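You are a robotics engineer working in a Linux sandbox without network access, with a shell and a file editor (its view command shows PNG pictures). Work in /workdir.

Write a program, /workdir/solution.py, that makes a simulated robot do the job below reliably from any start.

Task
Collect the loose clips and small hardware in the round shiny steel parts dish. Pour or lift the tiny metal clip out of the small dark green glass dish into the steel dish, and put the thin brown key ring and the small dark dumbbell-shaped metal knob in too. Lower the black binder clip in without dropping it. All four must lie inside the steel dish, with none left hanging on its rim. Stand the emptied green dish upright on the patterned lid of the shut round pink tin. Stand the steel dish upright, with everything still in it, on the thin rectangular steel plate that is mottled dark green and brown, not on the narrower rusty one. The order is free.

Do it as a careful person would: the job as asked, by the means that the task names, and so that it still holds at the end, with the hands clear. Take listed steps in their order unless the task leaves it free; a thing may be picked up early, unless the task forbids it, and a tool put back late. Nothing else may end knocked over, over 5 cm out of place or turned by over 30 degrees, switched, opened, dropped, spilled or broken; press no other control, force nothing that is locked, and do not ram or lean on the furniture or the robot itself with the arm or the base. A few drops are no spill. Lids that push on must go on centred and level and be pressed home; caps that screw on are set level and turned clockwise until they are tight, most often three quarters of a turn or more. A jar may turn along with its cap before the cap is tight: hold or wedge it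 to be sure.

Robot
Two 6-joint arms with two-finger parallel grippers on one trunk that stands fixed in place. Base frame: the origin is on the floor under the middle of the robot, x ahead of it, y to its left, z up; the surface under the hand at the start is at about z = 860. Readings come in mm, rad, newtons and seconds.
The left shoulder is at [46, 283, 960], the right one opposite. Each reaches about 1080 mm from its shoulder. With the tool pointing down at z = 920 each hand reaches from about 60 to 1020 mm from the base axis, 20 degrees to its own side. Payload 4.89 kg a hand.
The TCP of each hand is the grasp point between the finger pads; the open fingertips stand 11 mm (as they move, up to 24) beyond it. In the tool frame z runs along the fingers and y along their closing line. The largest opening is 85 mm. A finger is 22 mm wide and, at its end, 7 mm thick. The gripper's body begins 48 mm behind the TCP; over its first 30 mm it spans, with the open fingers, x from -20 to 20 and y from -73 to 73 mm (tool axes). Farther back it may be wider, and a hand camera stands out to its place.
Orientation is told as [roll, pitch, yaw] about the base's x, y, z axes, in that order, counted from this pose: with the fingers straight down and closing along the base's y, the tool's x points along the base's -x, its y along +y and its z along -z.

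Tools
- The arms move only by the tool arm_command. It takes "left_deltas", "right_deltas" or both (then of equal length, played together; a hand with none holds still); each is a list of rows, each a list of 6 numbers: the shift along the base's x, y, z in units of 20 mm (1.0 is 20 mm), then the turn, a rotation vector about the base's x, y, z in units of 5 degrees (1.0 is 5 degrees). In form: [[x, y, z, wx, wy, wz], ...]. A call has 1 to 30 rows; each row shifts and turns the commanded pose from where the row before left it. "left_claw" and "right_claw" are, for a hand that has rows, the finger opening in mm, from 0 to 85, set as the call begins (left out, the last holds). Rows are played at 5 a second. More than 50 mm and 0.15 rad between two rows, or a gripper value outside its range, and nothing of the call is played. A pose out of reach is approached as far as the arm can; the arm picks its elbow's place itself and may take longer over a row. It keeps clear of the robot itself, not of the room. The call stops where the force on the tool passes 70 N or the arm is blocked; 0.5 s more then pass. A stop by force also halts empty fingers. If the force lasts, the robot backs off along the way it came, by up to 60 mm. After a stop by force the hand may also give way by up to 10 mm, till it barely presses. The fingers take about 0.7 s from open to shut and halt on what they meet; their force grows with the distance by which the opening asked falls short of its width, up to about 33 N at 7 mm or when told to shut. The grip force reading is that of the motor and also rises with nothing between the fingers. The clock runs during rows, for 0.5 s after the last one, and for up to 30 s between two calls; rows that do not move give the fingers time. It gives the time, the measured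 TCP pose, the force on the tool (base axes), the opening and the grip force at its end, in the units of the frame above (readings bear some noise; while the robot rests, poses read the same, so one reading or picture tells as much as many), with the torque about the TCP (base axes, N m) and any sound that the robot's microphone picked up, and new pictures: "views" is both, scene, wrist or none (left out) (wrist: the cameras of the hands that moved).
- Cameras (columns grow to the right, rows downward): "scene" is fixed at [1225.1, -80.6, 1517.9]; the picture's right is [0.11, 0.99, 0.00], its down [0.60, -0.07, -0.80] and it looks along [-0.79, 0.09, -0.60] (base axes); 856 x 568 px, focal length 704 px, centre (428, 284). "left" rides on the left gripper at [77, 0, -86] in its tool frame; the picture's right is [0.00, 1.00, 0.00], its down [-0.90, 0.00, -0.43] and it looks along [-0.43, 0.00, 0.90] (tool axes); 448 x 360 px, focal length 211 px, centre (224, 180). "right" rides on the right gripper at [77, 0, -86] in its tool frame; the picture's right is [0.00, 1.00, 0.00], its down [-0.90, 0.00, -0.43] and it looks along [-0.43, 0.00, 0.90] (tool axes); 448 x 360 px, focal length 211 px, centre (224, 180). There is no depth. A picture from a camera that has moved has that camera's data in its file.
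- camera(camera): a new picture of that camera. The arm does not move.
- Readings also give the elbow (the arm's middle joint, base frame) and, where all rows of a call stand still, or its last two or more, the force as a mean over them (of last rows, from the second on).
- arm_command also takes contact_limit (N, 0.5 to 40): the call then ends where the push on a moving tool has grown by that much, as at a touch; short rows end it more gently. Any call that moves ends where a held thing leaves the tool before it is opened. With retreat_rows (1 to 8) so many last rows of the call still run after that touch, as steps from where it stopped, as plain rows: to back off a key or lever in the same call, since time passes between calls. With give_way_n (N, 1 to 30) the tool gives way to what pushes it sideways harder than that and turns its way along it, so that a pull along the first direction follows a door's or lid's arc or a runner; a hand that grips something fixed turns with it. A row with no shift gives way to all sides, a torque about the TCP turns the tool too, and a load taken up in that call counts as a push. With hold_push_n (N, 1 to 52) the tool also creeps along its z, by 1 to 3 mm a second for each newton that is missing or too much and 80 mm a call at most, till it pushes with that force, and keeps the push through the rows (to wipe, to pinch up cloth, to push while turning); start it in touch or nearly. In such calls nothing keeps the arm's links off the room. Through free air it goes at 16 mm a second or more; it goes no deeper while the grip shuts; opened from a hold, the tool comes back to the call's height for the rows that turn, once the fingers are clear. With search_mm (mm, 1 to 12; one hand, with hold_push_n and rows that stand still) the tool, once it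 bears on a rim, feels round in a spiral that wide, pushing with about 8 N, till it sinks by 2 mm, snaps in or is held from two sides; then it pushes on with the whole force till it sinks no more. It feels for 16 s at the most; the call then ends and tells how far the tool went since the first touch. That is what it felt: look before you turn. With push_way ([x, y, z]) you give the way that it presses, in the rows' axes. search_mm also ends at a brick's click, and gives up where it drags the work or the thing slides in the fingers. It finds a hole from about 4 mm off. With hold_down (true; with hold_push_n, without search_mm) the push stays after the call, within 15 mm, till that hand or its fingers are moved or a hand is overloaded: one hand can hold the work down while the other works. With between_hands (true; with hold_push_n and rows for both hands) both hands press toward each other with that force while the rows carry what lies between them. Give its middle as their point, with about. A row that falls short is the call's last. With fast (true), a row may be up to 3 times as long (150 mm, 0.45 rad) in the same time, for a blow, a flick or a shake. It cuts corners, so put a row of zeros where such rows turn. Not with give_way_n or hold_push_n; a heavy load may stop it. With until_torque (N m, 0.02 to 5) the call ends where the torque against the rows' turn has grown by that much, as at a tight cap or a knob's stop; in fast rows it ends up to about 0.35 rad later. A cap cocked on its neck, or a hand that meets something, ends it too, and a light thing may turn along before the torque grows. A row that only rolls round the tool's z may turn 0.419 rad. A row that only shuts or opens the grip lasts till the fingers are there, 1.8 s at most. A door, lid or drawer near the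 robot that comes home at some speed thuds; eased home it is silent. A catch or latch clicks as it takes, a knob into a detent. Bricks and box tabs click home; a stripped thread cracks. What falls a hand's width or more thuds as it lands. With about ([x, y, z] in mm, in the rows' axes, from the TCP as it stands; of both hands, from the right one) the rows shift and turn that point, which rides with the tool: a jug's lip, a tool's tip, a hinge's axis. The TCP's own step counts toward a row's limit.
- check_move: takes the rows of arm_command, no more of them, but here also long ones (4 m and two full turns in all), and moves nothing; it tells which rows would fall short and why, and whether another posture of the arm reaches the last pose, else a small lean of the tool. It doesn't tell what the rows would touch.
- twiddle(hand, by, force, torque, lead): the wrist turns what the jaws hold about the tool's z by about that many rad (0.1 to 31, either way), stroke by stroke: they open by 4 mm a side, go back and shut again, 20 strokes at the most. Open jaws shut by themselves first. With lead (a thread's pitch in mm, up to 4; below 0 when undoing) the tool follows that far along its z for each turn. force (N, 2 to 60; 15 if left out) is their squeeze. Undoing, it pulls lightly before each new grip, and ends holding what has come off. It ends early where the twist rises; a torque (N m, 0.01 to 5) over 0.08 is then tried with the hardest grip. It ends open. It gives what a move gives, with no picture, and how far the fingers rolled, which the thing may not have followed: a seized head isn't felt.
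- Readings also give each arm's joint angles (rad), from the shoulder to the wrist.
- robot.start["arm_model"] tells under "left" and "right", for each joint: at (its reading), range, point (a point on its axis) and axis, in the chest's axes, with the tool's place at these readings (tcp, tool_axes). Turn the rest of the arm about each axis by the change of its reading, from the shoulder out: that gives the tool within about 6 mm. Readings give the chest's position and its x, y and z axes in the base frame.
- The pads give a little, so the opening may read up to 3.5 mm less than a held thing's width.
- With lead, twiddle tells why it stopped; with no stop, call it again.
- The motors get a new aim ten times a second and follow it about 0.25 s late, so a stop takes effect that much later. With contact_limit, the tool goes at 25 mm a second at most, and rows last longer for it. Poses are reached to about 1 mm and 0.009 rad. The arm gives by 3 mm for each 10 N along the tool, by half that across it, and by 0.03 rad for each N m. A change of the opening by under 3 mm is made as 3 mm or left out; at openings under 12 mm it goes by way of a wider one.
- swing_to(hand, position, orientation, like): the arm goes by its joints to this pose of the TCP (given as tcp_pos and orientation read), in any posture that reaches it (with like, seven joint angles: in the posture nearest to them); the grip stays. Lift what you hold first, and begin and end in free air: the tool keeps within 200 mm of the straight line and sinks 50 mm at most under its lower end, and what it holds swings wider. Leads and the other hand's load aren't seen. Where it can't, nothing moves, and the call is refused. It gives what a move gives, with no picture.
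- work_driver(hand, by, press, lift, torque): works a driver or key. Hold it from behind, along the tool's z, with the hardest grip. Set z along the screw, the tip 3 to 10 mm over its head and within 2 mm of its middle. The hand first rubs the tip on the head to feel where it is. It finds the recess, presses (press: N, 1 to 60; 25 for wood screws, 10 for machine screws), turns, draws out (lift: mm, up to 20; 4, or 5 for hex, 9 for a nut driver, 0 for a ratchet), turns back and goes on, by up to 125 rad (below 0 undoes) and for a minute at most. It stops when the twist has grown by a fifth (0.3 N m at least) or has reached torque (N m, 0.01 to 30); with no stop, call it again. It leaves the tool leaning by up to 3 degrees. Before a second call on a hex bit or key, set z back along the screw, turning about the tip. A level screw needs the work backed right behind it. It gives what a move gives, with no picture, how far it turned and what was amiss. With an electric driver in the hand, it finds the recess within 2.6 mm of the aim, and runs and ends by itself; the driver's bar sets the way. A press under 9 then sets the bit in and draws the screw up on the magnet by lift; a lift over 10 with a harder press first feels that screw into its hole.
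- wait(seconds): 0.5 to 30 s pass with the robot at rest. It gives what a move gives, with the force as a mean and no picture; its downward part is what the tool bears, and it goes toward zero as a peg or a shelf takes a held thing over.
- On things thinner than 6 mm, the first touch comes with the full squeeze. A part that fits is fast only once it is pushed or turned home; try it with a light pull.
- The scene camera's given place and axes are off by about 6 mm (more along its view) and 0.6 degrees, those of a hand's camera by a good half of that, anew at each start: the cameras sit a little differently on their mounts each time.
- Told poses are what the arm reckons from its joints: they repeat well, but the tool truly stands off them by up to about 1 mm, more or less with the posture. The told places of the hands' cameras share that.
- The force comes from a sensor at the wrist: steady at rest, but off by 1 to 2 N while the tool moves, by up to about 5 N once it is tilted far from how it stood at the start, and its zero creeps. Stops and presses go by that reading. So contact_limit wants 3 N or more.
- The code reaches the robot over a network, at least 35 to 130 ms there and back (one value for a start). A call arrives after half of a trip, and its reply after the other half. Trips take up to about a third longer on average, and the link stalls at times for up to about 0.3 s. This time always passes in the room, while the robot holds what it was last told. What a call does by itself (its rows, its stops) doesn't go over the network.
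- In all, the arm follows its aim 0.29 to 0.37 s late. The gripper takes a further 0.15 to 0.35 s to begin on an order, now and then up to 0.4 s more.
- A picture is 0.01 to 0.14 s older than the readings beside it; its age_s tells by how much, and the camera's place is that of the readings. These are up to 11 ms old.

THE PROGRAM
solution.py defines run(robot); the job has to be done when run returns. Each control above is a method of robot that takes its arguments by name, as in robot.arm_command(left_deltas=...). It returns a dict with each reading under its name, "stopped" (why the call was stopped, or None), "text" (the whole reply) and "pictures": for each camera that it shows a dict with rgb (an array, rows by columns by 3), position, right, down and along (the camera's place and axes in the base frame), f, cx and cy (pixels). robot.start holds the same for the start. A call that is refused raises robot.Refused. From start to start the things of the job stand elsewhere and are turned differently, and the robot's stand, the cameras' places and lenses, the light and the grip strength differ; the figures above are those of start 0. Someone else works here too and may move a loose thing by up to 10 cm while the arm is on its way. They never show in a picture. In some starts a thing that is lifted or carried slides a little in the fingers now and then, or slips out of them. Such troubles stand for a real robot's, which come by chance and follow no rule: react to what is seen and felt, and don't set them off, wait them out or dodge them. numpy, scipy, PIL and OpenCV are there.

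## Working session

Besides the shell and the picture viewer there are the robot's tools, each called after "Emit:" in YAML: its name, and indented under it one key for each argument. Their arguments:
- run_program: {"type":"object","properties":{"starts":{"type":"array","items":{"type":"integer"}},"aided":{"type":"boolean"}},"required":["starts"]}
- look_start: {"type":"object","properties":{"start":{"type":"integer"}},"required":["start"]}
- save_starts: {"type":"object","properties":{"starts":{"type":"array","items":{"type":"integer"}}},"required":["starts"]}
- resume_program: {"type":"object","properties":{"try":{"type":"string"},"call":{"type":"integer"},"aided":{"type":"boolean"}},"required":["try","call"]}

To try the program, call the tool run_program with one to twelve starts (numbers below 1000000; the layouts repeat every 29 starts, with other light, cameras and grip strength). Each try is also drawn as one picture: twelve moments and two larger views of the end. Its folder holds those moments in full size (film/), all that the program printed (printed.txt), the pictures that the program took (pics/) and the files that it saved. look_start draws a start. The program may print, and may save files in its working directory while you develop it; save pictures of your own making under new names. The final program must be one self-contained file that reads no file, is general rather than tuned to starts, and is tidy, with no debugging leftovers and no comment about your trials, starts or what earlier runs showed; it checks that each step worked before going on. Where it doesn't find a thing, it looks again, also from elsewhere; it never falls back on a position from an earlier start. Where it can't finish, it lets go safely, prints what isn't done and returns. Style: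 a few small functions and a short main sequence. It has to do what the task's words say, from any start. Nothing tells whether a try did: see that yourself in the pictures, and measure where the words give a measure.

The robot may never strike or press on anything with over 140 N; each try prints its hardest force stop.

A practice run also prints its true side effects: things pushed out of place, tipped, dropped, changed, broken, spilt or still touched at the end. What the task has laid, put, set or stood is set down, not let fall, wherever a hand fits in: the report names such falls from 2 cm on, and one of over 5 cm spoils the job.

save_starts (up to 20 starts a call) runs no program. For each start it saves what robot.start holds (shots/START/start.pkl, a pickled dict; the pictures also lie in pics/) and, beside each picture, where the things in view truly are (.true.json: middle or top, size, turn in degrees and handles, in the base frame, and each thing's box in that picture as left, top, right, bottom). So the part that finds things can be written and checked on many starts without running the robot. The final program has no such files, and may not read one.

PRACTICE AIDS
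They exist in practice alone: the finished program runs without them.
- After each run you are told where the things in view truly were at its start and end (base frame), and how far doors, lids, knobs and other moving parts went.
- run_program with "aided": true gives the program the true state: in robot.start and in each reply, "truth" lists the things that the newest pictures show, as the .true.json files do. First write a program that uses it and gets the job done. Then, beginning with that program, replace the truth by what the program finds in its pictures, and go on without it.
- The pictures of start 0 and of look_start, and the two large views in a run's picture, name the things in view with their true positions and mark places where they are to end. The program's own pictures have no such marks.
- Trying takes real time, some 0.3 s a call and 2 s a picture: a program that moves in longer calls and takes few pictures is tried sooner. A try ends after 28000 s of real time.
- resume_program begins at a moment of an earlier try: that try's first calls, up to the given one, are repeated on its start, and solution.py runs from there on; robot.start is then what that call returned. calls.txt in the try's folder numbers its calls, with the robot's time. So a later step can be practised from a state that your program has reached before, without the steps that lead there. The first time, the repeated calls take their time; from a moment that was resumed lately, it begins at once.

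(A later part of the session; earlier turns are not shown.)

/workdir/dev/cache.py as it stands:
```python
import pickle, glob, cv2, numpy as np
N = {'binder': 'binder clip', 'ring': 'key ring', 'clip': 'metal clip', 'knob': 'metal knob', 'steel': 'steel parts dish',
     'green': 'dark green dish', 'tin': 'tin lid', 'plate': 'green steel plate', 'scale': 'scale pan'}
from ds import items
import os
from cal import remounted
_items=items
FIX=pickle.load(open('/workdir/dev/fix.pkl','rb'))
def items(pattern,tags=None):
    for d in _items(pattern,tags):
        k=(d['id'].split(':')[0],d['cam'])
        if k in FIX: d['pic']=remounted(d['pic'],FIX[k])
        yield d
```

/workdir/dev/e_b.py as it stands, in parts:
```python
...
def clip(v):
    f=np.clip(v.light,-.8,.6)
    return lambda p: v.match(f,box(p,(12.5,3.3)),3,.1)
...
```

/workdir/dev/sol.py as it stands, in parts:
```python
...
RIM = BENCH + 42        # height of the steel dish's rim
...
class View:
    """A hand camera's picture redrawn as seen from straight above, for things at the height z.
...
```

```bash
cd /workdir; cat dev/sol.py
```

```text
"""Gathers four small parts in the steel dish, then stands the green dish on the tin and the steel dish on the plate.

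Lengths are in mm and angles in degrees, in the base frame. Things are found by their colour and outline in the
hand cameras' pictures, heights are found by touch, and a step that goes wrong is begun again from a new look.
"""
from collections import namedtuple
from itertools import combinations

import cv2
import numpy as np
from scipy.optimize import least_squares
from scipy.spatial.transform import Rotation

BENCH = 860.0           # height of the bench top
RIM = BENCH + 42        # height of the steel dish's rim
FLOOR = BENCH + 14.5    # height of the steel dish's floor
TRAVEL = BENCH + 170    # height of the TCP at which an empty hand clears all that stands on the bench
CAMERA = 77.0           # how far a hand's camera stands from its TCP, towards the robot at yaw 0
TRIES = 4


class Mishap(Exception):
    """A step did not go as it should."""


class Slip(Mishap):
    """What a hand held has left it."""


# ---------------------------------------------------------------- geometry

def turned(v, angle):
    c, s = np.cos(np.radians(angle)), np.sin(np.radians(angle))
    return np.asarray(v, float) @ np.array([[c, s], [-s, c]])


def apart(a, b):
    return np.linalg.norm(np.subtract(a, b), axis=-1)


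def ramp(x, zero, one):
    return np.clip((x - zero) / (one - zero), 0, 1)


def grid(half, res):
    steps = np.arange(-int(half / res), int(half / res) + 1) * res
    return np.stack(np.meshgrid(steps, steps, indexing='ij'), -1)


def disc(p, radius, at=(0, 0)):
    """Distance of the points p from an outline, negative inside; box and wire likewise."""
    return apart(p, at) - radius


def box(p, half, at=(0, 0)):
    return (abs(p - at) - half).max(-1)


def wire(p, a, b):
    way = np.subtract(b, a)
    return apart(p, a + np.clip((p - a) @ way / (way @ way), 0, 1)[..., None] * way)


# ---------------------------------------------------------------- pictures

def axes(pic):
    return np.array([pic['right'], pic['down'], pic['along']])


def tones(pic):
    """Lightness, redness and yellowness of each pixel as log ratios, counted from those of the bench's wood."""
    log = np.log(pic['rgb'].astype(np.float32) + 8)
    light, red, yellow = log.mean(2), log[..., 0] - log[..., 1], log[..., 1] - log[..., 2]
    wood = (light > 3.6) & (red > .17) & (red < .7) & (yellow > .1) & (abs(red - yellow) < .17)
    image = np.dstack([light, red, yellow])
    return image - np.median(image[wood if wood.any() else ~wood], 0)


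class View:
    """A hand camera's picture redrawn as seen from straight above, for things at the height z.

    Covers are level discs (xy, z, radius) that hide what lies behind them.
    """

    def __init__(self, pic, centre, half, z, res, covers=()):
        self.xy, self.res = grid(half, res) + centre, res
        ray = np.insert(self.xy, 2, z, -1) - pic['position']
        u, v = (ray @ pic[axis] / np.maximum(ray @ pic['along'], 1) for axis in ('right', 'down'))
        col, row = np.float32([pic['cx'] + pic['f'] * u - .5, pic['cy'] + pic['f'] * v - .5])
        rows, cols = pic['rgb'].shape[:2]
        clear_of_fingers = v < .12 + np.maximum(abs(u) - .57, 0) / 1.5
        self.seen = np.float32((col > 0) & (col < cols - 1) & (row > 0) & (row < rows - 1) & clear_of_fingers)
        for xy, level, radius in covers:
            crossing = pic['position'] + ray * (level - pic['position'][2]) / ray[..., 2:]
            self.seen *= apart(crossing[..., :2], xy) > radius
        image = cv2.remap(tones(pic), col, row, cv2.INTER_LINEAR, borderMode=cv2.BORDER_REPLICATE)
        self.light, self.red, self.yellow = cv2.split(image)
        self.green = self.yellow - self.red

    def cropped(self):
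        col, row, cols, rows = cv2.boundingRect(np.uint8(self.seen))
        for name in ('xy', 'seen', 'light', 'red', 'yellow', 'green'):
            setattr(self, name, getattr(self, name)[row:row + rows + 1, col:col + cols + 1])
        return self

    def blur(self, layer, mm):
        return cv2.GaussianBlur(np.float32(layer), (0, 0), mm / self.res)

    def fine(self, layer, mm):
        """What stands out of a layer and is narrower than mm."""
        width = round(mm / self.res) | 1
        return cv2.morphologyEx(layer, cv2.MORPH_TOPHAT, cv2.getStructuringElement(cv2.MORPH_ELLIPSE, (width, width)))

    def match(self, layer, outline, margin, noise, in_sight=.8):
        """For each place, from 0 to 1: how well the layer is high inside the outline and low in a margin round it."""
        inside = ramp(outline, self.res / 2, -self.res / 2)
        around = ramp(outline - margin, self.res / 2, -self.res / 2) - inside
        sums = np.dstack([self.seen, self.seen * layer, self.seen * layer ** 2])
        a, b = (cv2.filter2D(sums, -1, np.float32(w / w.sum()), borderType=cv2.BORDER_CONSTANT)
                for w in (inside, around))
        shown = ramp(np.minimum(a, b)[..., 0], 0, in_sight)
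        a, b = (m[..., 1:] / np.maximum(m[..., :1], .01) for m in (a, b))
        mean, square = cv2.split((a + b) / 2)
        return ((a - b)[..., 0] / 2 / np.sqrt(abs(square - mean ** 2) + noise ** 2)).clip(0) * shown


def remounted(pic, error):
    """The picture with its camera's told place shifted and turned by the error of the mount."""
    right, down, along = Rotation.from_rotvec(error[3:], degrees=True).as_matrix() @ axes(pic)
    return dict(pic, position=pic['position'] + error[:3] @ axes(pic), right=right, down=down, along=along)


def on_bench(pic, xy, error):
    """Where points that a picture seems to show on the bench lie, given the error of the mount."""
    true = remounted(pic, error)
    rays = (np.insert(xy, 2, BENCH, -1) - pic['position']) @ axes(pic).T @ axes(true)
    return (true['position'] + rays * (BENCH - true['position'][2]) / rays[:, 2:])[:, :2]


def same_spots(one, other):
    """Spots of the wood's grain in one view, and where the other view shows them."""
    grain = [v.blur(v.light, 1) - v.blur(v.light, 6) for v in (one, other)]
    wood = [v.seen * (abs(v.blur(v.red, 3)) < .12) * (abs(v.blur(v.light, 3)) < .7) for v in (one, other)]
    mask = np.pad(cv2.erode(np.uint8(wood[0] * wood[1]), np.ones((25, 25)))[32:-32, 32:-32], 32)
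    spots = cv2.goodFeaturesToTrack(grain[0], 80, .01, 15, mask=mask, blockSize=7)
    pairs = []
    for c, r in [] if spots is None else np.int32(spots[:, 0]):
        patch, window = grain[0][r - 14:r + 15, c - 14:c + 15], grain[1][r - 32:r + 33, c - 32:c + 33]
        _, likeness, _, (dc, dr) = cv2.minMaxLoc(cv2.matchTemplate(window, patch, cv2.TM_CCOEFF_NORMED))
        if likeness > .6:
            pairs.append([one.xy[r, c], one.xy[r + dr - 18, c + dc - 18]])
    return np.reshape(pairs, (-1, 2, 2))


def mount_error(pics, centre):
    """The error of a camera's mount under which the grain lines up in all of its pictures."""
    views = [(pic, View(pic, centre, 260, BENCH, 1.0)) for pic in pics]
    pairs = [(p, q, same_spots(a, b)) for (p, a), (q, b) in combinations(views, 2)]

    def misfit(error):
        gaps = [(on_bench(p, xy[:, 0], error) - on_bench(q, xy[:, 1], error)).ravel() for p, q, xy in pairs]
        return np.concatenate([error / np.repeat([6, .6], 3), *gaps])

    return least_squares(misfit, least_squares(misfit, np.zeros(6), loss='soft_l1').x, loss='cauchy').x


# ---------------------------------------------------------------- what the things look like
# Each of these takes a view and gives a function that scores every place in it, for points p in the thing's own axes.

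def pink_rim(v):
    pink = ramp(v.red - v.yellow, .4, .8)
    return lambda p: v.match(pink, abs(disc(p, 50.5)) - 4.5, 6, .15, in_sight=.4)


def steel_rim(v):
    grey = np.clip(-v.red, -.05, .2)
    return lambda p: v.match(grey, np.where(disc(p, 62) > 0, disc(p, 74), np.inf), 9, .02, in_sight=.5)


def green_disc(v):
    green = v.blur(v.green, 1.5).clip(0, .25) * ramp(v.yellow, .25, .12)
    return lambda p: v.match(green, disc(p, 43), 8, .05)


def mottled_oblong(v):
    dull = ramp(v.yellow, .2, .08) * ramp(v.light, .3, .1) * ramp(v.blur(v.green, 6), .26, .2)
    green = ramp(v.blur(v.green, 2), 0, .1) * dull
    return lambda p: v.match(green, box(p, (82, 36)), 10, .15)


def olive_dumbbell(v):
    olive = v.blur(v.green, 1).clip(0, .2) * ramp(v.red, -.28, -.18)
    dark = ramp(v.blur(v.light, 4.5), .1, -.2)

    def score(p):
        ball, waist, foot = disc(p, 11, (7.5, 0)), box(p, (15, 6.5)), box(p, (4.3, 10.7), (-12.2, 0))
        return v.match(olive, np.minimum.reduce([ball, waist, foot]).clip(p[..., 0] - 15.5), 9, .03) * dark
    return score


def black_block_with_handles(v):
    bright = v.fine(v.light, 6)
    black = np.clip(bright - v.light - v.blur(v.red, 1.5), .1, .75)
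    wires = v.blur(bright.clip(0, .6), 2.2)

    def score(p):
        side = np.dstack([p[..., 0], abs(p[..., 1])])
        bow = np.where(p[..., 0] > 20, abs(disc(p, 12, (26, 0))), np.inf)
        handle = np.minimum.reduce([wire(side, (-10, 8), (7, 5)), wire(side, (7, 5), (20, 10)), bow])
        return np.sqrt(v.match(black, box(p, (13.5, 25), (1.5, 0)), 14, .06) * v.match(wires, handle - 2.5, 20, .04))
    return score


def loop_with_key(v):
    glints = (v.fine(v.light, 12) - .3).clip(0)
    brass = (v.fine(v.blur(v.yellow + .5 * v.green, .9), 12) + .3 * glints).clip(0, .25)

    def score(p):
        loops = np.minimum(abs(disc(p, 12.9, (-38.3, 1.9))) - 1.1, abs(disc(p, 5.5, (-28.8, 9.7))) - 1.8)
        key = np.minimum(wire(p, (-25.7, 6.2), (0, 0)) - 2, disc(p, 4.3))
        return np.minimum(v.match(brass, loops, 4, .015), v.match(brass, key, 4, .015))
    return lambda p: np.maximum(score(p), score(p * (1, -1)))


def pale_bar(v):
    pale = v.light.clip(-.8, .6)
    return lambda p: v.match(pale, box(p, (13.5, 3.5)), 9, .1)


# How a thing looks, at which height, how far its outline and margin reach, which turns to try, and the least score.
Look = namedtuple('Look', 'scorer height reach angles least')
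LOOKS = {
    'tin': Look(pink_rim, 19, 63, [0], .45),
    'steel dish': Look(steel_rim, 42, 85, [0], .52),
    'green dish': Look(green_disc, 11, 53, [0], .55),
    'plate': Look(mottled_oblong, 2, 105, range(0, 180, 6), .6),
    'knob': Look(olive_dumbbell, 11, 30, range(0, 360, 10), .66),
    'binder clip': Look(black_block_with_handles, 14, 62, range(0, 360, 8), .6),
    'key ring': Look(loop_with_key, 3, 58, range(0, 360, 8), .4),
    'metal clip': Look(pale_bar, 12, 28, range(0, 180, 6), .6),
}
Sighting = namedtuple('Sighting', 'score xy angle')


def locate(name, pic, centre, within, covers=()):
    """The best match for a thing in a picture, within so far of the centre."""
    look = LOOKS[name]
    view = View(pic, centre, within + look.reach, BENCH + look.height, 1.5, covers).cropped()
    score, near = look.scorer(view), apart(view.xy, centre) <= within
    best = Sighting(0, np.array(centre, float), 0)
    for angle in look.angles:
        scores = score(turned(grid(look.reach, view.res), -angle)) * near
        if scores.max() > best.score:
            best = Sighting(scores.max(), view.xy[np.unravel_index(scores.argmax(), scores.shape)], angle)
    return best


def not_bare(pic, xy):
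    """Whether something warm in colour or dark lies at this place on the steel dish's floor."""
    view = View(pic, xy, 30, FLOOR + 4, 1.0)
    odd = (view.fine(view.blur(view.red + view.yellow, .7), 16) > .12) | (view.light < -.6)
    return (odd * view.seen)[apart(view.xy, xy) < 14].sum() > 20


# ---------------------------------------------------------------- the hands

def fingertips(opening):
    """How far the fingertips stand beyond the TCP."""
    return np.interp(opening, [0, 12, 25, 40, 60, 85], [23.7, 24.1, 23.7, 22.2, 18.7, 11])


class Hand:
    def __init__(self, robot, side):
        self.robot, self.side, self.sign = robot, side, 1 if side == 'left' else -1
        self.reply, self.error = robot.start, np.zeros(6)
        self.taken_at = None

    def reading(self, name):
        return np.array(self.reply[f'{self.side}_{name}'], float)

    @property
    def pos(self):
        return self.reading('tcp_pos')

    @property
    def yaw(self):
        return np.degrees(self.reading('orientation')[2])

    def play(self, rows, **options):
        """Plays the rows and tells whether they were stopped."""
        for first in range(0, len(rows), 30):
            self.reply = self.robot.arm_command(**{f'{self.side}_deltas': rows[first:first + 30].tolist()}, **options)
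            if self.taken_at is not None and self.reading('opening') < 1.5:
                self.taken_at = None
                raise Slip('it slipped out of the fingers')
            if self.reply['stopped']:
                return True
        return False

    def rows_to(self, pos, yaw, lean, step):
        now = np.degrees(self.reading('orientation'))
        goal = np.array([now[0] if lean is None else lean, 0, now[2] if yaw is None else yaw])
        count = int(max(apart(pos, self.pos) / step, apart(goal, now) / 8)) + 1
        way = Rotation.from_euler('xyz', np.linspace(now, goal, count + 1), degrees=True)
        turns = (way[1:] * way[:-1].inv()).as_rotvec(degrees=True)
        return np.c_[np.tile((pos - self.pos) / count / 20, (count, 1)), turns / 5]

    def move(self, pos, yaw=None, lean=None, step=45):
        """A straight move through free air."""
        if self.play(self.rows_to(pos, yaw, lean, step)) or apart(self.pos, pos) > 6:
            raise Mishap(f'the {self.side} hand did not get to its place')

    def rise_to(self, z, step=12):
        self.move([*self.pos[:2], z], step=step)

    def feel_to(self, pos, force=3):
        """Goes on to pos till it touches something, slowly over the last stretch, and tells whether it did."""
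        slow_from = pos + (self.pos - pos) * min(1, 14 / apart(pos, self.pos))
        return (self.play(self.rows_to(slow_from, None, None, 5), contact_limit=force)
                or self.play(self.rows_to(pos, None, None, 2), contact_limit=force))

    def open(self, opening):
        self.taken_at = None
        if abs(self.reading('opening') - opening) > 2:
            self.play(np.zeros((2, 6)), **{f'{self.side}_claw': opening})

    def grasp(self, least, most):
        """Shuts the fingers, which have to halt on something of the right width."""
        before = float(self.reading('opening'))
        self.open(0)
        if not least < self.reading('opening') < most:
            self.open(min(before, 85))
            raise Mishap('the fingers did not shut on it')
        self.taken_at = self.pos, self.yaw

    def carry(self, xy, yaw=None, step=20):
        """A level move. Tall things stand at the back of the bench, so the far end of the way runs straight along x."""
        near, far = sorted([self.pos[:2], xy], key=lambda end: end[0])
        z = self.pos[2]
        if apart(near, far) > 40:
            self.move([far[0] - min(130, .6 * (far[0] - near[0])), far[1], z], step=step)
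        self.move([*xy, z], yaw, step=step)

    def travel(self, xy, yaw=0, lean=0, z=TRAVEL):
        """Moves the empty hand above all that stands on the bench."""
        if self.pos[2] < TRAVEL - 25:
            self.rise_to(TRAVEL, step=25)
        self.move([*xy, z], yaw, lean)

    def park(self):
        place = [350, self.sign * 480, TRAVEL + 70]
        if apart(self.pos, place) > 6:
            self.travel(place[:2], z=place[2])

    def picture(self):
        pic = self.robot.camera(camera=self.side)['pictures'][self.side]
        return remounted(pic, self.error)

    def look_down(self, xy, yaw=0, z=TRAVEL):
        """A picture from nearly straight above xy."""
        self.travel(xy + turned((CAMERA - 30, 0), yaw), yaw, z=z)
        return self.picture()

    def calibrate(self):
        spot = np.array([450., self.sign * 300])
        poses = (0, TRAVEL + 50), (-80, TRAVEL - 20), (0, TRAVEL - 20), (80, TRAVEL - 20)
        self.error = mount_error([self.look_down(spot, yaw, z) for yaw, z in poses], spot)

    def put_back(self):
        """Sets what the hand still holds down where it was taken from, and lets go."""
        if self.taken_at is not None:
            pos, yaw = self.taken_at
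            self.rise_to(max(self.pos[2], pos[2] + 45))
            self.carry(pos[:2], yaw)
            self.feel_to(pos - (0, 0, 4))
            self.open(float(self.reading('opening')) + 12)


# ---------------------------------------------------------------- finding things

class Bench:
    """The two hands, the pictures of the last sweep, and where each thing was last seen."""

    def __init__(self, robot):
        self.hands = Hand(robot, 'left'), Hand(robot, 'right')
        self.sweep, self.sweeps, self.known = [], 0, {}

    def hand_for(self, y):
        """The hand on that side; the other one goes out of its way."""
        hand, other = self.hands if y > 0 else self.hands[::-1]
        other.park()
        return hand

    def covers(self, name):
        """The steel dish, whose reflections could be taken for other things."""
        xy = self.known.get('steel dish')
        return [] if xy is None or name == 'steel dish' else [(xy, RIM, 78), (xy, BENCH, 62)]

    def look_around(self):
        """Pictures of the whole bench, each time from somewhat other places."""
        shift = turned((50, 0), 100 * self.sweeps) if self.sweeps else np.zeros(2)
        spots = [shift + (x, y) for y in (380, 130, -130, -380) for x in (310, 490, 670)]
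        self.sweep = [(xy, self.hand_for(xy[1]).look_down(xy, z=TRAVEL + 40)) for xy in spots]
        self.sweeps += 1

    def likely_places(self, name):
        found = [locate(name, pic, xy + (20, 0), 190, self.covers(name)) for xy, pic in self.sweep]
        places = []
        for seen in sorted(found, key=lambda seen: -seen.score):
            if seen.score > .7 * LOOKS[name].least and all(apart(seen.xy, xy) > 50 for xy in places):
                places.append(seen.xy)
        return places[:4]

    def look_over(self, name, xy):
        """The thing as seen from straight above it, or None if it is not near xy."""
        for _ in range(3):
            seen = locate(name, self.hand_for(xy[1]).look_down(xy), xy, 100, self.covers(name))
            if seen.score < .8 * LOOKS[name].least:
                break
            if apart(seen.xy, xy) < 25 and seen.score > LOOKS[name].least:
                self.known[name] = seen.xy
                return seen
            if apart(seen.xy, xy) < 10:
                break
            xy = seen.xy
        return None

    def search(self, name):
        """Places to look at: where the thing was and round about, then the likely ones of ever new sweeps."""
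        if name in self.known:
            xy = self.known[name]
            yield from [xy] + [xy + turned((90, 0), angle) for angle in (180, 90, 0, 270)]
        elif self.sweep:
            yield from self.likely_places(name)
        for _ in range(2):
            self.look_around()
            yield from self.likely_places(name)

    def find(self, name):
        for xy in self.search(name):
            seen = self.look_over(name, xy)
            if seen:
                return seen
        raise Mishap(f'the {name} was not found')

    def still_there(self, hand, name, covers=()):
        """Whether a loaded hand sees the thing where it was last seen; if it is elsewhere, that is noted."""
        was = self.known[name]
        seen = locate(name, hand.picture(), was, 120, covers)
        if seen.score < .8 * LOOKS[name].least:
            raise Mishap(f'the {name} is out of sight')
        self.known[name] = seen.xy
        return apart(seen.xy, was) < 6


# ---------------------------------------------------------------- the steps

# Opening to come down with, width, height of the fingertips in the grasp, and place and direction in the steel dish.
Part = namedtuple('Part', 'opening width gap slot angle')
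PARTS = {
    'binder clip': Part(64, 50, 1.0, (12, 13), 90),
    'key ring': Part(26, 8.5, .2, (-31, 21), 90),
    'metal clip': Part(30, 8.5, 2.5, (-4, -20), None),
    'knob': Part(38, 22, 1.0, (24, -21), None),
}

# Where on the wall to pinch (radius, height), the wall's lean and width, and how high to carry above the new support.
Dish = namedtuple('Dish', 'radius height lean width clearance')
DISHES = {'green dish': Dish(38, 2, 15, 8.5, 20), 'steel dish': Dish(64, 21, 20, 3, 22)}


def pick_up(hand, part, seen, other_way):
    """Takes a part across its width, with the hand's camera on the side away from the middle of the bench."""
    middle = np.copysign(30, -seen.xy[1])
    yaw = (seen.angle - middle + 90) % 180 + middle - 90
    if other_way and abs(yaw) > 60:
        yaw -= np.copysign(180, yaw)
    tips = fingertips(part.opening)
    hand.travel(seen.xy, yaw)
    hand.open(part.opening)
    hand.rise_to(RIM + 8 + tips, step=30)
    if not hand.feel_to([*seen.xy, BENCH - 4 + tips]) or hand.pos[2] > BENCH + 9 + tips:
        raise Mishap('the fingers did not come down beside it')
    hand.rise_to(hand.pos[2] - tips + fingertips(part.width) + part.gap)
    hand.grasp(.7 * part.width, part.width + 5)
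    hand.rise_to(RIM + 6 + fingertips(part.width) + part.gap)


def lower_in(bench, hand, part, yaw):
    """Lowers the held part on to the steel dish's floor, at another spot if something lies in the way."""
    above, floor = hand.pos[2], FLOOR + fingertips(part.width) + part.gap
    for turn in (0, 0, 0, 25, -25, 180, 0):
        hand.carry(bench.known['steel dish'] + turned(part.slot, turn), yaw)
        if bench.still_there(hand, 'steel dish'):
            if hand.feel_to([*hand.pos[:2], floor - 6]) and hand.pos[2] < floor + 8:
                hand.open(part.width + 8)
                return hand.rise_to(above + 12)
            hand.rise_to(above)
    raise Mishap('it did not come to rest in the steel dish')


def collect(bench, name, attempt):
    part, dish = PARTS[name], bench.find('steel dish')
    if name == 'metal clip' and name not in bench.known:
        bench.known[name] = bench.find('green dish').xy
    seen = bench.find(name)
    hand = bench.hand_for(2 * seen.xy[1] + dish.xy[1])
    try:
        pick_up(hand, part, seen, attempt % 2)
        yaw = hand.yaw + part.angle - seen.angle if part.angle else hand.yaw
        lower_in(bench, hand, part, np.copysign(90, np.sin(np.radians(yaw))))
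        if not not_bare(hand.picture(), hand.pos[:2]):
            raise Slip('it is not where it was let go')
    except Slip:
        bench.known[name] = hand.pos[:2]
        if apart(hand.pos[:2], bench.known['steel dish']) > 75 or bench.look_over(name, hand.pos[:2]):
            raise


def pinch(hand, dish, xy, yaw):
    """Takes a dish by its wall, on the hand's own side turned by yaw."""
    lean = -hand.sign * dish.lean
    along = Rotation.from_euler('xyz', [lean, 0, yaw], degrees=True).apply([0, 0, -1])
    goal = np.r_[xy + turned((0, hand.sign * dish.radius), yaw), BENCH + dish.height] - along * fingertips(24)
    start = goal - along * 50
    hand.travel(start[:2], yaw, lean)
    hand.open(24)
    hand.move(start, step=30)
    if hand.feel_to(goal):
        if hand.pos[2] > goal[2] + 9:
            hand.move(start, step=10)
            raise Mishap('the fingers did not come down over its wall')
        hand.rise_to(hand.pos[2] + .8)
    hand.grasp(1.5, dish.width + 5)
    return along


def stand(bench, name, onto, attempt):
    dish, raised = DISHES[name], LOOKS[onto].height
    target, seen = bench.find(onto), bench.find(name)
    hand = bench.hand_for(target.xy[1])
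    along = pinch(hand, dish, seen.xy, (0, 35, -35)[attempt % 3])
    offset, resting = hand.pos[:2] - seen.xy, hand.pos[2] + raised
    try:
        for _ in range(TRIES):
            hand.rise_to(resting + dish.clearance, step=6)
            hand.carry(bench.known[onto] + offset, step=15)
            if onto == 'plate' or bench.still_there(hand, onto, [(hand.pos[:2] - offset, hand.pos[2] - resting + BENCH + raised + 10, 46)]):
                if hand.feel_to([*hand.pos[:2], resting - 6], force=5):
                    break
        else:
            raise Mishap(f'it did not come to rest on the {onto}')
    finally:
        bench.known[name] = hand.pos[:2] - offset
    hand.open(24)
    hand.move(hand.pos - along * 50, step=10)
    if apart(bench.find(name).xy, bench.known[onto]) > 15:
        raise Mishap(f'it does not stand in the middle of the {onto}')


def done(bench, what, step, *things):
    """Tries a step till it works, and tells whether it did."""
    for attempt in range(TRIES):
        try:
            for hand in bench.hands:
                hand.put_back()
            step(bench, *things, attempt)
            return True
        except (Mishap, bench.hands[0].robot.Refused) as mishap:
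            print(f'{what}: {mishap}')
    return False


def run(robot):
    bench = Bench(robot)
    for hand in bench.hands:
        bench.hand_for(hand.sign).calibrate()
    steps = [(f'put the {name} in the steel dish', collect, name) for name in PARTS]
    steps += [(f'stand the {name} on the {onto}', stand, name, onto)
              for name, onto in (('green dish', 'tin'), ('steel dish', 'plate'))]
    for step in steps:
        if not done(bench, *step):
            print('Not done:', step[0])
    for hand in bench.hands:
        hand.put_back()
        hand.park()
```

```bash
cd /workdir; cat dev/harness.py; cat dev/x_plate.py; cat dev/ds.py; ls dev runs | head -100
```

```text
# ================= dev harness =================
import pickle as _pk, time as _time, builtins as _b
_LOG = open('log.txt', 'w', buffering=1); _DATA = []; _TRUTH = {}; _T = [0]; _TAG = ['']
np.set_printoptions(precision=1, suppress=True, linewidth=200)
_N = {'binder clip': 'binder clip', 'key ring': 'key ring', 'metal clip': 'metal clip', 'knob': 'metal knob', 'steel dish': 'steel parts dish',
      'green dish': 'dark green dish', 'tin': 'tin lid', 'plate': 'green steel plate'}
def _log(*a): _LOG.write('%6.1f ' % _T[0] + ' '.join(map(str, a)) + '\n')
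def print(*a): _log('!!', *a); _b.print('%.0f' % _T[0], *a)
def _note(r):
    for t in r.get('truth') or []: _TRUTH[t['name']] = t
_locate = locate
def locate(name, pic, centre, within, covers=(), **kw):
    t0 = _time.process_time(); s = _locate(name, pic, centre, within, covers, **kw)
    t = _TRUTH.get(_N.get(name))
    _log('  locate', name, 'r', within, 'at', np.round(centre), '-> %.2f' % s.score, s.xy, s.angle, '| true %s %s' % (t['centre'], t.get('yaw')) if t else '', '%.1fs' % (_time.process_time() - t0), 'pic', pic.get('n'))
    if 'n' in pic: _DATA[pic['n']]['calls'].append((name, centre, within, covers, tuple(s)))
    return s
_picture = Hand.picture
def _pic(self):
    p = _picture(self); q = {k: v for k, v in p.items() if k != 'rgb'}; q['png'] = cv2.imencode('.png', p['rgb'])[1]
    p['n'] = len(_DATA); _DATA.append(dict(tag=_TAG[0], cam=self.side, pic=q, truth=dict(_TRUTH), calls=[], pos=self.pos, held=self.taken_at is not None)); return p
Hand.picture = _pic
_not_bare = not_bare
def not_bare(pic, xy):
    r = _not_bare(pic, xy); _log('  not_bare', r); return r
_done = done
def done(bench, what, *a):
    _TAG[0] = what; _log('STEP', what); return _done(bench, what, *a)
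class _Robot:
    def __init__(s, r): s.r = r; s.start = r.start; s.Refused = r.Refused; s.n = 0
    def camera(s, **kw): r = s.r.camera(**kw); s.n += 1; _note(r); return r
    def arm_command(s, **kw):
        r = s.r.arm_command(**kw); s.n += 1; _T[0] = r['t']; h = 'left' if 'left_deltas' in kw else 'right'
        if r['stopped'] or h + '_claw' in kw:
            _log('  call', s.n, h, np.array(r[h + '_tcp_pos']), 'open', r[h + '_opening'], 'F', r[h + '_ft_force'], 'T', r[h + '_ft_torque'], 'claw %s' % kw.get(h + '_claw'), 'touch' if 'as was asked' in (r['stopped'] or '') else 'STOP ' + r['stopped'] if r['stopped'] else '')
        if 'sound' in r['text'].lower() or 'thud' in r['text']: _log('  SOUND', [l for l in r['text'].splitlines() if 'sound' in l.lower() or 'thud' in l])
        return r
_run = run
def run(robot):
    _note(robot.start)
    try: _run(_Robot(robot))
    finally: _pk.dump(_DATA, open('data.pkl', 'wb')); _log('END cpu %.0f' % _time.process_time())

def run(robot):
    bench = Bench(robot)
    for hand in bench.hands:
        bench.hand_for(hand.sign).calibrate()
    done(bench, 'binder', collect, 'binder clip'); done(bench, 'ring', collect, 'key ring')
    plate = bench.find('plate'); dish = DISHES['steel dish']
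    for k, off in enumerate([(0, 0), (0, 35), (50, 0), (0, -55), (-50, 50), (-90, 0), (0, 90), (8, -8)]):
        _TAG[0] = 'move'
        seen = bench.find('steel dish'); hand = bench.hand_for(-1)
        along = pinch(hand, dish, seen.xy, (0, 35, -35)[k % 3])
        offset, resting = hand.pos[:2] - seen.xy, hand.pos[2]
        goal = plate.xy + turned(off, plate.angle)
        hand.rise_to(resting + 22, step=6); hand.carry(goal + offset, step=15)
        hand.feel_to([*hand.pos[:2], resting - 8], force=5); hand.open(24); hand.move(hand.pos - along * 50, step=10)
        bench.known['steel dish'] = goal
        _TAG[0] = 'chk%d' % k
        c = bench.find('steel dish').xy
        for d, yaw in (((0, 150), 0), ((0, -150), 0), ((150, 0), 90), ((-150, 0), 90)):
            hand.look_down(c + d, yaw)
import pickle, glob, cv2, numpy as np
def items(pattern, tags=None):
    for f in sorted(glob.glob('/workdir/runs/%s/data.pkl' % pattern)):
        for i, d in enumerate(pickle.load(open(f, 'rb'))):
            if tags and not any(d['tag'].startswith(t) for t in tags): continue
            d['pic']['rgb'] = cv2.imdecode(d['pic'].pop('png'), 1)
            d['id'] = f.split('/')[-2] + ':%d' % i
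            yield d
dev:
a.png
b.png
cache.py
cal.py
common.py
ds.py
e1.py
e2.py
e3.py
e_a.py
e_b.py
e_c.py
e_d.py
e_e.py
ev.py
fix.pkl
harness.py
layouts.txt
lib.py
m0.png
m12.png
m18.png
m24.png
m6.png
mont.py
motion0.py
o1.txt
o2.txt
sol.py
t1.py
t2.py
t3.py
t4.py
t5.py
t6.py
t7.py
vis.py
x_plate.py

runs:
003_start0
004_start4
005_start11
006_start0
006_start1
006_start2
007_start0
007_start1
007_start2
007_start3
007_start5
007_start6
008_start36
008_start37
008_start38
008_start39
008_start41
008_start42
008_start43
008_start44
008_start45
008_start46
008_start47
008_start48
009_start49
009_start50
010_start31
010_start33
010_start54
```

```bash
cd /workdir/runs/010_start54; grep -v ' r 190 ' log.txt | sed 's/ T \[[^]]*\]//' | cut -c1-200; ls
```

```text
  27.7 STEP binder
  66.4   locate steel dish r 100 at [374. 109.] -> 0.72 [373.5 109. ] 0 | true [375.0, 110.0, 881.0] 25.0 0.0s pic 20
  88.4   locate binder clip r 100 at [ 516. -226.] -> 0.76 [ 516. -226.] 16 | true [526.0, -224.0, 871.0] -75.0 0.9s pic 21
  92.6   call 52 right [ 516.2 -226.1 1030.5] open 64.2 F [1.2, 0.2, -0.1] claw 64 
  98.5   call 55 right [ 515.6 -226.1  879.8] open 64.2 F [0.6, -0.1, 0.9] claw None touch
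 101.6   call 57 right [ 515.6 -226.4  884.3] open 50.2 F [0.4, -0.5, -0.4] claw 0 
 109.3   locate steel dish r 120 at [374. 109.] -> 0.80 [375. 109.] 0 | true [375.0, 110.0, 881.0] 25.0 0.0s pic 22
 113.2   call 63 right [385.6 123.3 896.3] open 50.2 F [-0.4, -0.1, 1.1] claw None touch
 114.6   call 64 right [385.6 123.3 896.4] open 58.5 F [0.2, 0.1, 0.5] claw 58 
 116.2   not_bare True
 116.2 STEP ring
 124.3   locate steel dish r 100 at [375. 109.] -> 0.72 [373.5 109. ] 0 | true [375.0, 110.0, 881.0] 25.0 0.0s pic 24
 159.2   locate key ring r 100 at [ 476. -326.] -> 0.54 [ 477. -326.] 168 | true [500.0, -334.0, 864.0] 171.0 2.0s pic 25
 164.0   call 75 right [ 476.7 -327.1 1030.3] open 25.5 F [0.9, -0.2, -0.1] claw 26 
 169.9   call 78 right [ 476.9 -326.3  884. ] open 25.5 F [0.8, 0.0, 0.6] claw None touch
 172.7   call 80 right [ 476.9 -326.5  884.4] open 0.0 F [0.8, 0.3, 0.4] claw 0 
 174.4   call 81 right [ 476.9 -326.5  884.4] open 25.8 F [0.9, 0.3, 0.7] claw 25.5 
 174.4 !! ring: the fingers did not shut on it
 180.9   locate steel dish r 100 at [374. 109.] -> 0.72 [373.5 109. ] 0 | true [375.0, 110.0, 881.0] 25.0 0.0s pic 26
 185.6   locate key ring r 100 at [ 477. -326.] -> 0.50 [ 411. -284.] 176 | true [435.0, -289.0, 864.0] 172.0 2.0s pic 27
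 188.9   locate key ring r 100 at [ 411. -284.] -> 0.48 [ 409.5 -284. ] 176 | true [435.0, -289.0, 864.0] 172.0 2.0s pic 28
 198.4   call 94 right [ 410.3 -284.1  884.1] open 25.8 F [0.9, 0.5, 1.0] claw None touch
 201.1   call 96 right [ 410.3 -284.1  884.8] open 8.0 F [0.4, 0.6, 0.3] claw 0 
 209.3   locate steel dish r 120 at [374. 109.] -> 0.69 [373.5 112. ] 0 | true [375.0, 110.0, 881.0] 25.0 0.0s pic 29
 213.6   call 102 right [341.5 129.  898.5] open 8.0 F [1.0, -0.3, 1.4] claw None touch
 215.2   call 103 right [341.5 129.  898.5] open 16.7 F [1.0, -0.3, 0.6] claw 16.5 
 216.7   not_bare True
 231.9   locate plate r 100 at [ 537. -188.] -> 0.80 [ 538.5 -188.5] 102 | true [537.0, -189.0, 861.0] -86.0 0.6s pic 31
 238.0   locate steel dish r 100 at [374. 112.] -> 0.72 [373.5 109. ] 0 | true [375.0, 110.0, 881.0] 25.0 0.0s pic 32
 246.3   call 114 right [ 374.6   19.2 1029.3] open 23.9 F [0.0, -0.4, -0.3] claw 24 
 253.9   call 118 right [373.4  36.9 903.6] open 2.7 F [1.2, 1.3, 0.0] claw 0 
 266.8   call 123 right [ 537.9 -261.   905.5] open 2.7 F [0.3, 0.1, -3.5] claw None touch
 268.4   call 124 right [ 538.  -261.   905.6] open 23.9 F [0.4, 0.2, -0.4] claw 24 
 273.2   locate steel dish r 100 at [ 538. -188.] -> 0.70 [ 537. -187.] 0 | true [538.0, -188.0, 883.0] 26.0 0.0s pic 33
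 287.2   locate steel dish r 100 at [ 537. -187.] -> 0.70 [ 537. -187.] 0 | true [538.0, -188.0, 883.0] 26.0 0.0s pic 38
 297.9   call 143 right [ 578.7 -246.1  903.2] open 4.9 F [1.3, 0.8, -0.4] claw 0 
 304.4   call 147 right [ 546.  -256.1  902.5] open 5.3 F [0.9, 0.3, -3.2] claw None touch
 306.0   call 148 right [ 545.9 -256.   902.7] open 23.9 F [1.1, 0.0, 0.0] claw 24 
 311.5   locate steel dish r 100 at [ 504. -196.] -> 0.68 [ 501.3 -197.3] 0 | true [504.0, -197.0, 883.0] 27.0 0.0s pic 39
 326.4   locate steel dish r 100 at [ 501. -197.] -> 0.66 [ 505.8 -197.3] 0 | true [504.0, -197.0, 883.0] 27.0 0.0s pic 44
 336.5   call 167 right [ 464.9 -255.8  902.6] open 4.9 F [-0.3, 0.7, -0.6] claw 0 
 344.1   call 172 right [ 487.1 -198.2  902.6] open 4.9 F [0.2, 0.6, -2.8] claw None touch
 345.9   call 173 right [ 487.2 -198.2  902.7] open 23.9 F [0.1, -0.1, -0.3] claw 24 
 351.4   locate steel dish r 100 at [ 528. -140.] -> 0.57 [ 528.1 -139.6] 0 | true [530.0, -140.0, 883.0] 23.0 0.0s pic 45
 366.4   locate steel dish r 100 at [ 528. -140.] -> 0.57 [ 528.1 -138.1] 0 | true [530.0, -140.0, 883.0] 23.0 0.0s pic 50
 375.7   call 192 right [ 527.7 -210.2  902.5] open 2.7 F [0.9, -0.5, -0.8] claw 0 
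 383.5   call 197 right [ 592.4 -248.5  902.2] open 2.7 F [0.4, 0.2, -3.3] claw None touch
 385.0   call 198 right [ 592.4 -248.5  902.3] open 23.9 F [0.0, 0.2, -0.5] claw 24 
 390.0   locate steel dish r 100 at [ 592. -177.] -> 0.51 [ 595.3 -177.1] 0 | true [593.0, -177.0, 882.0] 26.0 0.0s pic 51
 391.5   locate steel dish r 100 at [ 502. -177.] -> 0.49 [ 587.8 -177.1] 0 | true [593.0, -177.0, 882.0] 26.0 0.0s pic 52
 393.7   locate steel dish r 100 at [ 588. -177.] -> 0.51 [ 595.3 -177.1] 0 | true [593.0, -177.0, 882.0] 26.0 0.0s pic 53
 396.1   locate steel dish r 100 at [592. -87.] -> 0.52 [ 590.8 -178.6] 0 | true [593.0, -177.0, 882.0] 26.0 0.0s pic 54
 398.5   locate steel dish r 100 at [ 591. -179.] -> 0.50 [ 595.3 -177.1] 0 | true [593.0, -177.0, 882.0] 26.0 0.0s pic 55
 400.9   locate steel dish r 100 at [ 682. -177.] -> 0.69 [ 596.8 -175.6] 0 | true [593.0, -177.0, 882.0] 26.0 0.0s pic 56
 402.4   locate steel dish r 100 at [ 597. -176.] -> 0.50 [ 595.3 -177.1] 0 | true [593.0, -177.0, 882.0] 26.0 0.0s pic 57
 404.0   locate steel dish r 100 at [ 592. -267.] -> 0.44 [ 596.8 -175.6] 0 | true [593.0, -177.0, 882.0] 26.0 0.0s pic 58
 405.5   locate steel dish r 100 at [ 597. -176.] -> 0.49 [ 595.3 -177.1] 0 | true [593.0, -177.0, 882.0] 26.0 0.0s pic 59
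 438.4   locate steel dish r 100 at [ 594. -175.] -> 0.48 [ 594.3 -176.8] 0 | true [593.0, -177.0, 882.0] 26.0 0.0s pic 72
 443.1   locate steel dish r 100 at [201. 347.] -> 0.21 [145.8 415.7] 0 | true [593.0, -177.0, 882.0] 26.0 0.0s pic 73
 445.1   locate steel dish r 100 at [201. 157.] -> 0.41 [109.8 125.2] 0 | true [593.0, -177.0, 882.0] 26.0 0.0s pic 74
 450.5   locate steel dish r 100 at [ 206. -272.] -> 0.26 [ 120.3 -230.3] 0 | true [593.0, -177.0, 882.0] 26.0 0.0s pic 75
 489.2   locate steel dish r 100 at [ 594. -176.] -> 0.52 [ 595.  -177.1] 0 | true [593.0, -177.0, 882.0] 26.0 0.0s pic 88
 504.9   locate steel dish r 100 at [ 595. -177.] -> 0.52 [ 595.  -177.1] 0 | true [593.0, -177.0, 882.0] 26.0 0.0s pic 93
 506.4   locate steel dish r 100 at [ 505. -177.] -> 0.50 [ 589.  -177.1] 0 | true [593.0, -177.0, 882.0] 26.0 0.0s pic 94
 508.6   locate steel dish r 100 at [ 589. -177.] -> 0.51 [ 595.  -177.1] 0 | true [593.0, -177.0, 882.0] 26.0 0.0s pic 95
 511.0   locate steel dish r 100 at [595. -87.] -> 0.53 [ 590.5 -178.6] 0 | true [593.0, -177.0, 882.0] 26.0 0.0s pic 96
 512.8   locate steel dish r 100 at [ 591. -179.] -> 0.52 [ 595.  -175.6] 0 | true [593.0, -177.0, 882.0] 26.0 0.0s pic 97
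 514.3   locate steel dish r 100 at [ 685. -177.] -> 0.61 [ 599.5 -175.6] 0 | true [593.0, -177.0, 882.0] 26.0 0.0s pic 98
 515.7   locate steel dish r 100 at [ 600. -176.] -> 0.50 [ 595.  -177.1] 0 | true [593.0, -177.0, 882.0] 26.0 0.0s pic 99
 517.2   locate steel dish r 100 at [ 595. -267.] -> 0.43 [ 596.5 -175.6] 0 | true [593.0, -177.0, 882.0] 26.0 0.0s pic 100
 518.8   locate steel dish r 100 at [ 597. -176.] -> 0.50 [ 595.  -177.1] 0 | true [593.0, -177.0, 882.0] 26.0 0.0s pic 101
 556.9   locate steel dish r 100 at [ 600. -175.] -> 0.51 [ 595.  -176.3] 0 | true [593.0, -177.0, 882.0] 26.0 0.0s pic 114
 562.7   locate steel dish r 100 at [649. 340.] -> 0.26 [559.  357.7] 0 | true [593.0, -177.0, 882.0] 26.0 0.0s pic 115
 564.7   locate steel dish r 100 at [840. 229.] -> 0.27 [859.  251.7] 0 | true [593.0, -177.0, 882.0] 26.0 0.0s pic 116
 572.4   locate steel dish r 100 at [ 817. -383.] -> 0.25 [ 848.5 -385.8] 0 | true [593.0, -177.0, 882.0] 26.0 0.0s pic 117
 612.6   locate steel dish r 100 at [ 592. -179.] -> 0.48 [ 594.8 -177.4] 0 | true [593.0, -177.0, 882.0] 26.0 0.0s pic 130
 619.1   locate steel dish r 100 at [842. 240.] -> 0.25 [899.3 228.1] 0 | true [593.0, -177.0, 882.0] 26.0 0.0s pic 131
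 621.9   locate steel dish r 100 at [650. 346.] -> 0.22 [561.8 361.1] 0 | true [593.0, -177.0, 882.0] 26.0 0.0s pic 132
 621.9 END cpu 78
calls.txt
data.pkl
film
film.png
log.txt
pics
printed.txt
solution.py
```

```bash
cd /workdir/dev; cat ev.py | head -60; cat > t8.py <<'E'
import sys; from ds import *; import sol
from sol import *
ims=[]
its=list(items('010_start54'))
for i in (20,33,45,51,56,58):
    d=its[i]; t=d['truth']['steel parts dish']['centre']
    v=View(d['pic'], np.array(t[:2]), 110, RIM, 1.0)
    raw=cv2.resize(d['pic']['rgb'],(275,221))[...,::-1]
    row=[raw]+[cv2.cvtColor(np.uint8(np.clip(x,0,255)),cv2.COLOR_GRAY2BGR) for x in (v.light*100+128, -v.red*600+60, -v.yellow*600+60)]
    ims.append(np.hstack(row))
cv2.imwrite('a.png', np.vstack(ims))
E
python t8.py
```

```text
import sys, importlib, pickle, os, time, collections
from cache import *; from common import project
from vis import *
np.set_printoptions(precision=2,suppress=True,linewidth=200)
def evaluate(n, finder, z, tags, pat='008_start*', off=(0,0), dyaw=0, sym=360, half=300, show=0, cond=None, far=25):
    """finder(pic, centre, half) -> (scoremap, anglemap, xy)"""
    R=collections.defaultdict(list); t0=time.time(); k=0; worst=[]
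    for d in items(pat,tags):
        if d['cam']=='scene': continue
        p=d['pic']; t=d['truth'].get(N[n])
        if not t: continue
        if cond and not cond(d,t): continue
        c=np.array(t['centre'][:2])+turned(off,t.get('yaw',0))
        u=project(p,[*c,z])
        vis_=25<u[0]<423 and 15<u[1]<198
        ctr=p['position'][:2]+p['along'][:2]*100
        S,A,xy=finder(p,ctr,half); k+=1
        dist=np.linalg.norm(xy-c,axis=-1)
        Sf=np.where(dist>far,S,-9); j=np.unravel_index(Sf.argmax(),S.shape)
        if vis_ and dist.min()<2:
            i=np.unravel_index(np.where(dist<=far,S,-9).argmax(),S.shape)
            e=xy[i]-c; ea=(A[i]-t.get('yaw',0)-dyaw+sym/2)%sym-sym/2
            R[d['tag']].append((S[i],Sf[j],np.hypot(*e),abs(ea),S[i]-Sf[j])); worst.append((S[i]-Sf[j],d['id'],d['tag'],S[i],Sf[j],xy[j],e,ea))
        else:
            R['(not in view)'].append((0,Sf[j],0,0,0)); worst.append((9-Sf[j],d['id'],d['tag'],0,Sf[j],xy[j],c,0))
    for tag,v in R.items():
        v=np.array(v); print('%-14s n=%3d true min %.2f med %.2f | false max %.2f med %.2f | margin min %.2f | err med %.1f max %.1f | ang med %.0f max %.0f'%(tag,len(v),v[:,0].min(),np.median(v[:,0]),v[:,1].max(),np.median(v[:,1]),v[:,4].min(),np.median(v[:,2]),v[:,2].max(),np.median(v[:,3]),v[:,3].max()))
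    print('  %.2f s/pic'%((time.time()-t0)/max(k,1)))
    worst.sort(key=lambda w:w[0])
    for w in worst[:show]+[w for w in worst if w[0]>5][:show]: print('   ',w[1],w[2],'true %.2f false %.2f'%w[3:5],w[5],w[6],'%.0f'%w[7])
def search(fn, z, res, size, angles):
    def finder(p,c,half):
        v=View(p,c,half,z,res); g=grid(size,res); sc=fn(v)
        S=np.full(v.seen.shape,-9,np.float32); A=S*0
        for a in angles:
            s=sc(turned(g,-a)); m=s>S; S[m]=s[m]; A[m]=a
        return S,A,v.xy
    return finder
```

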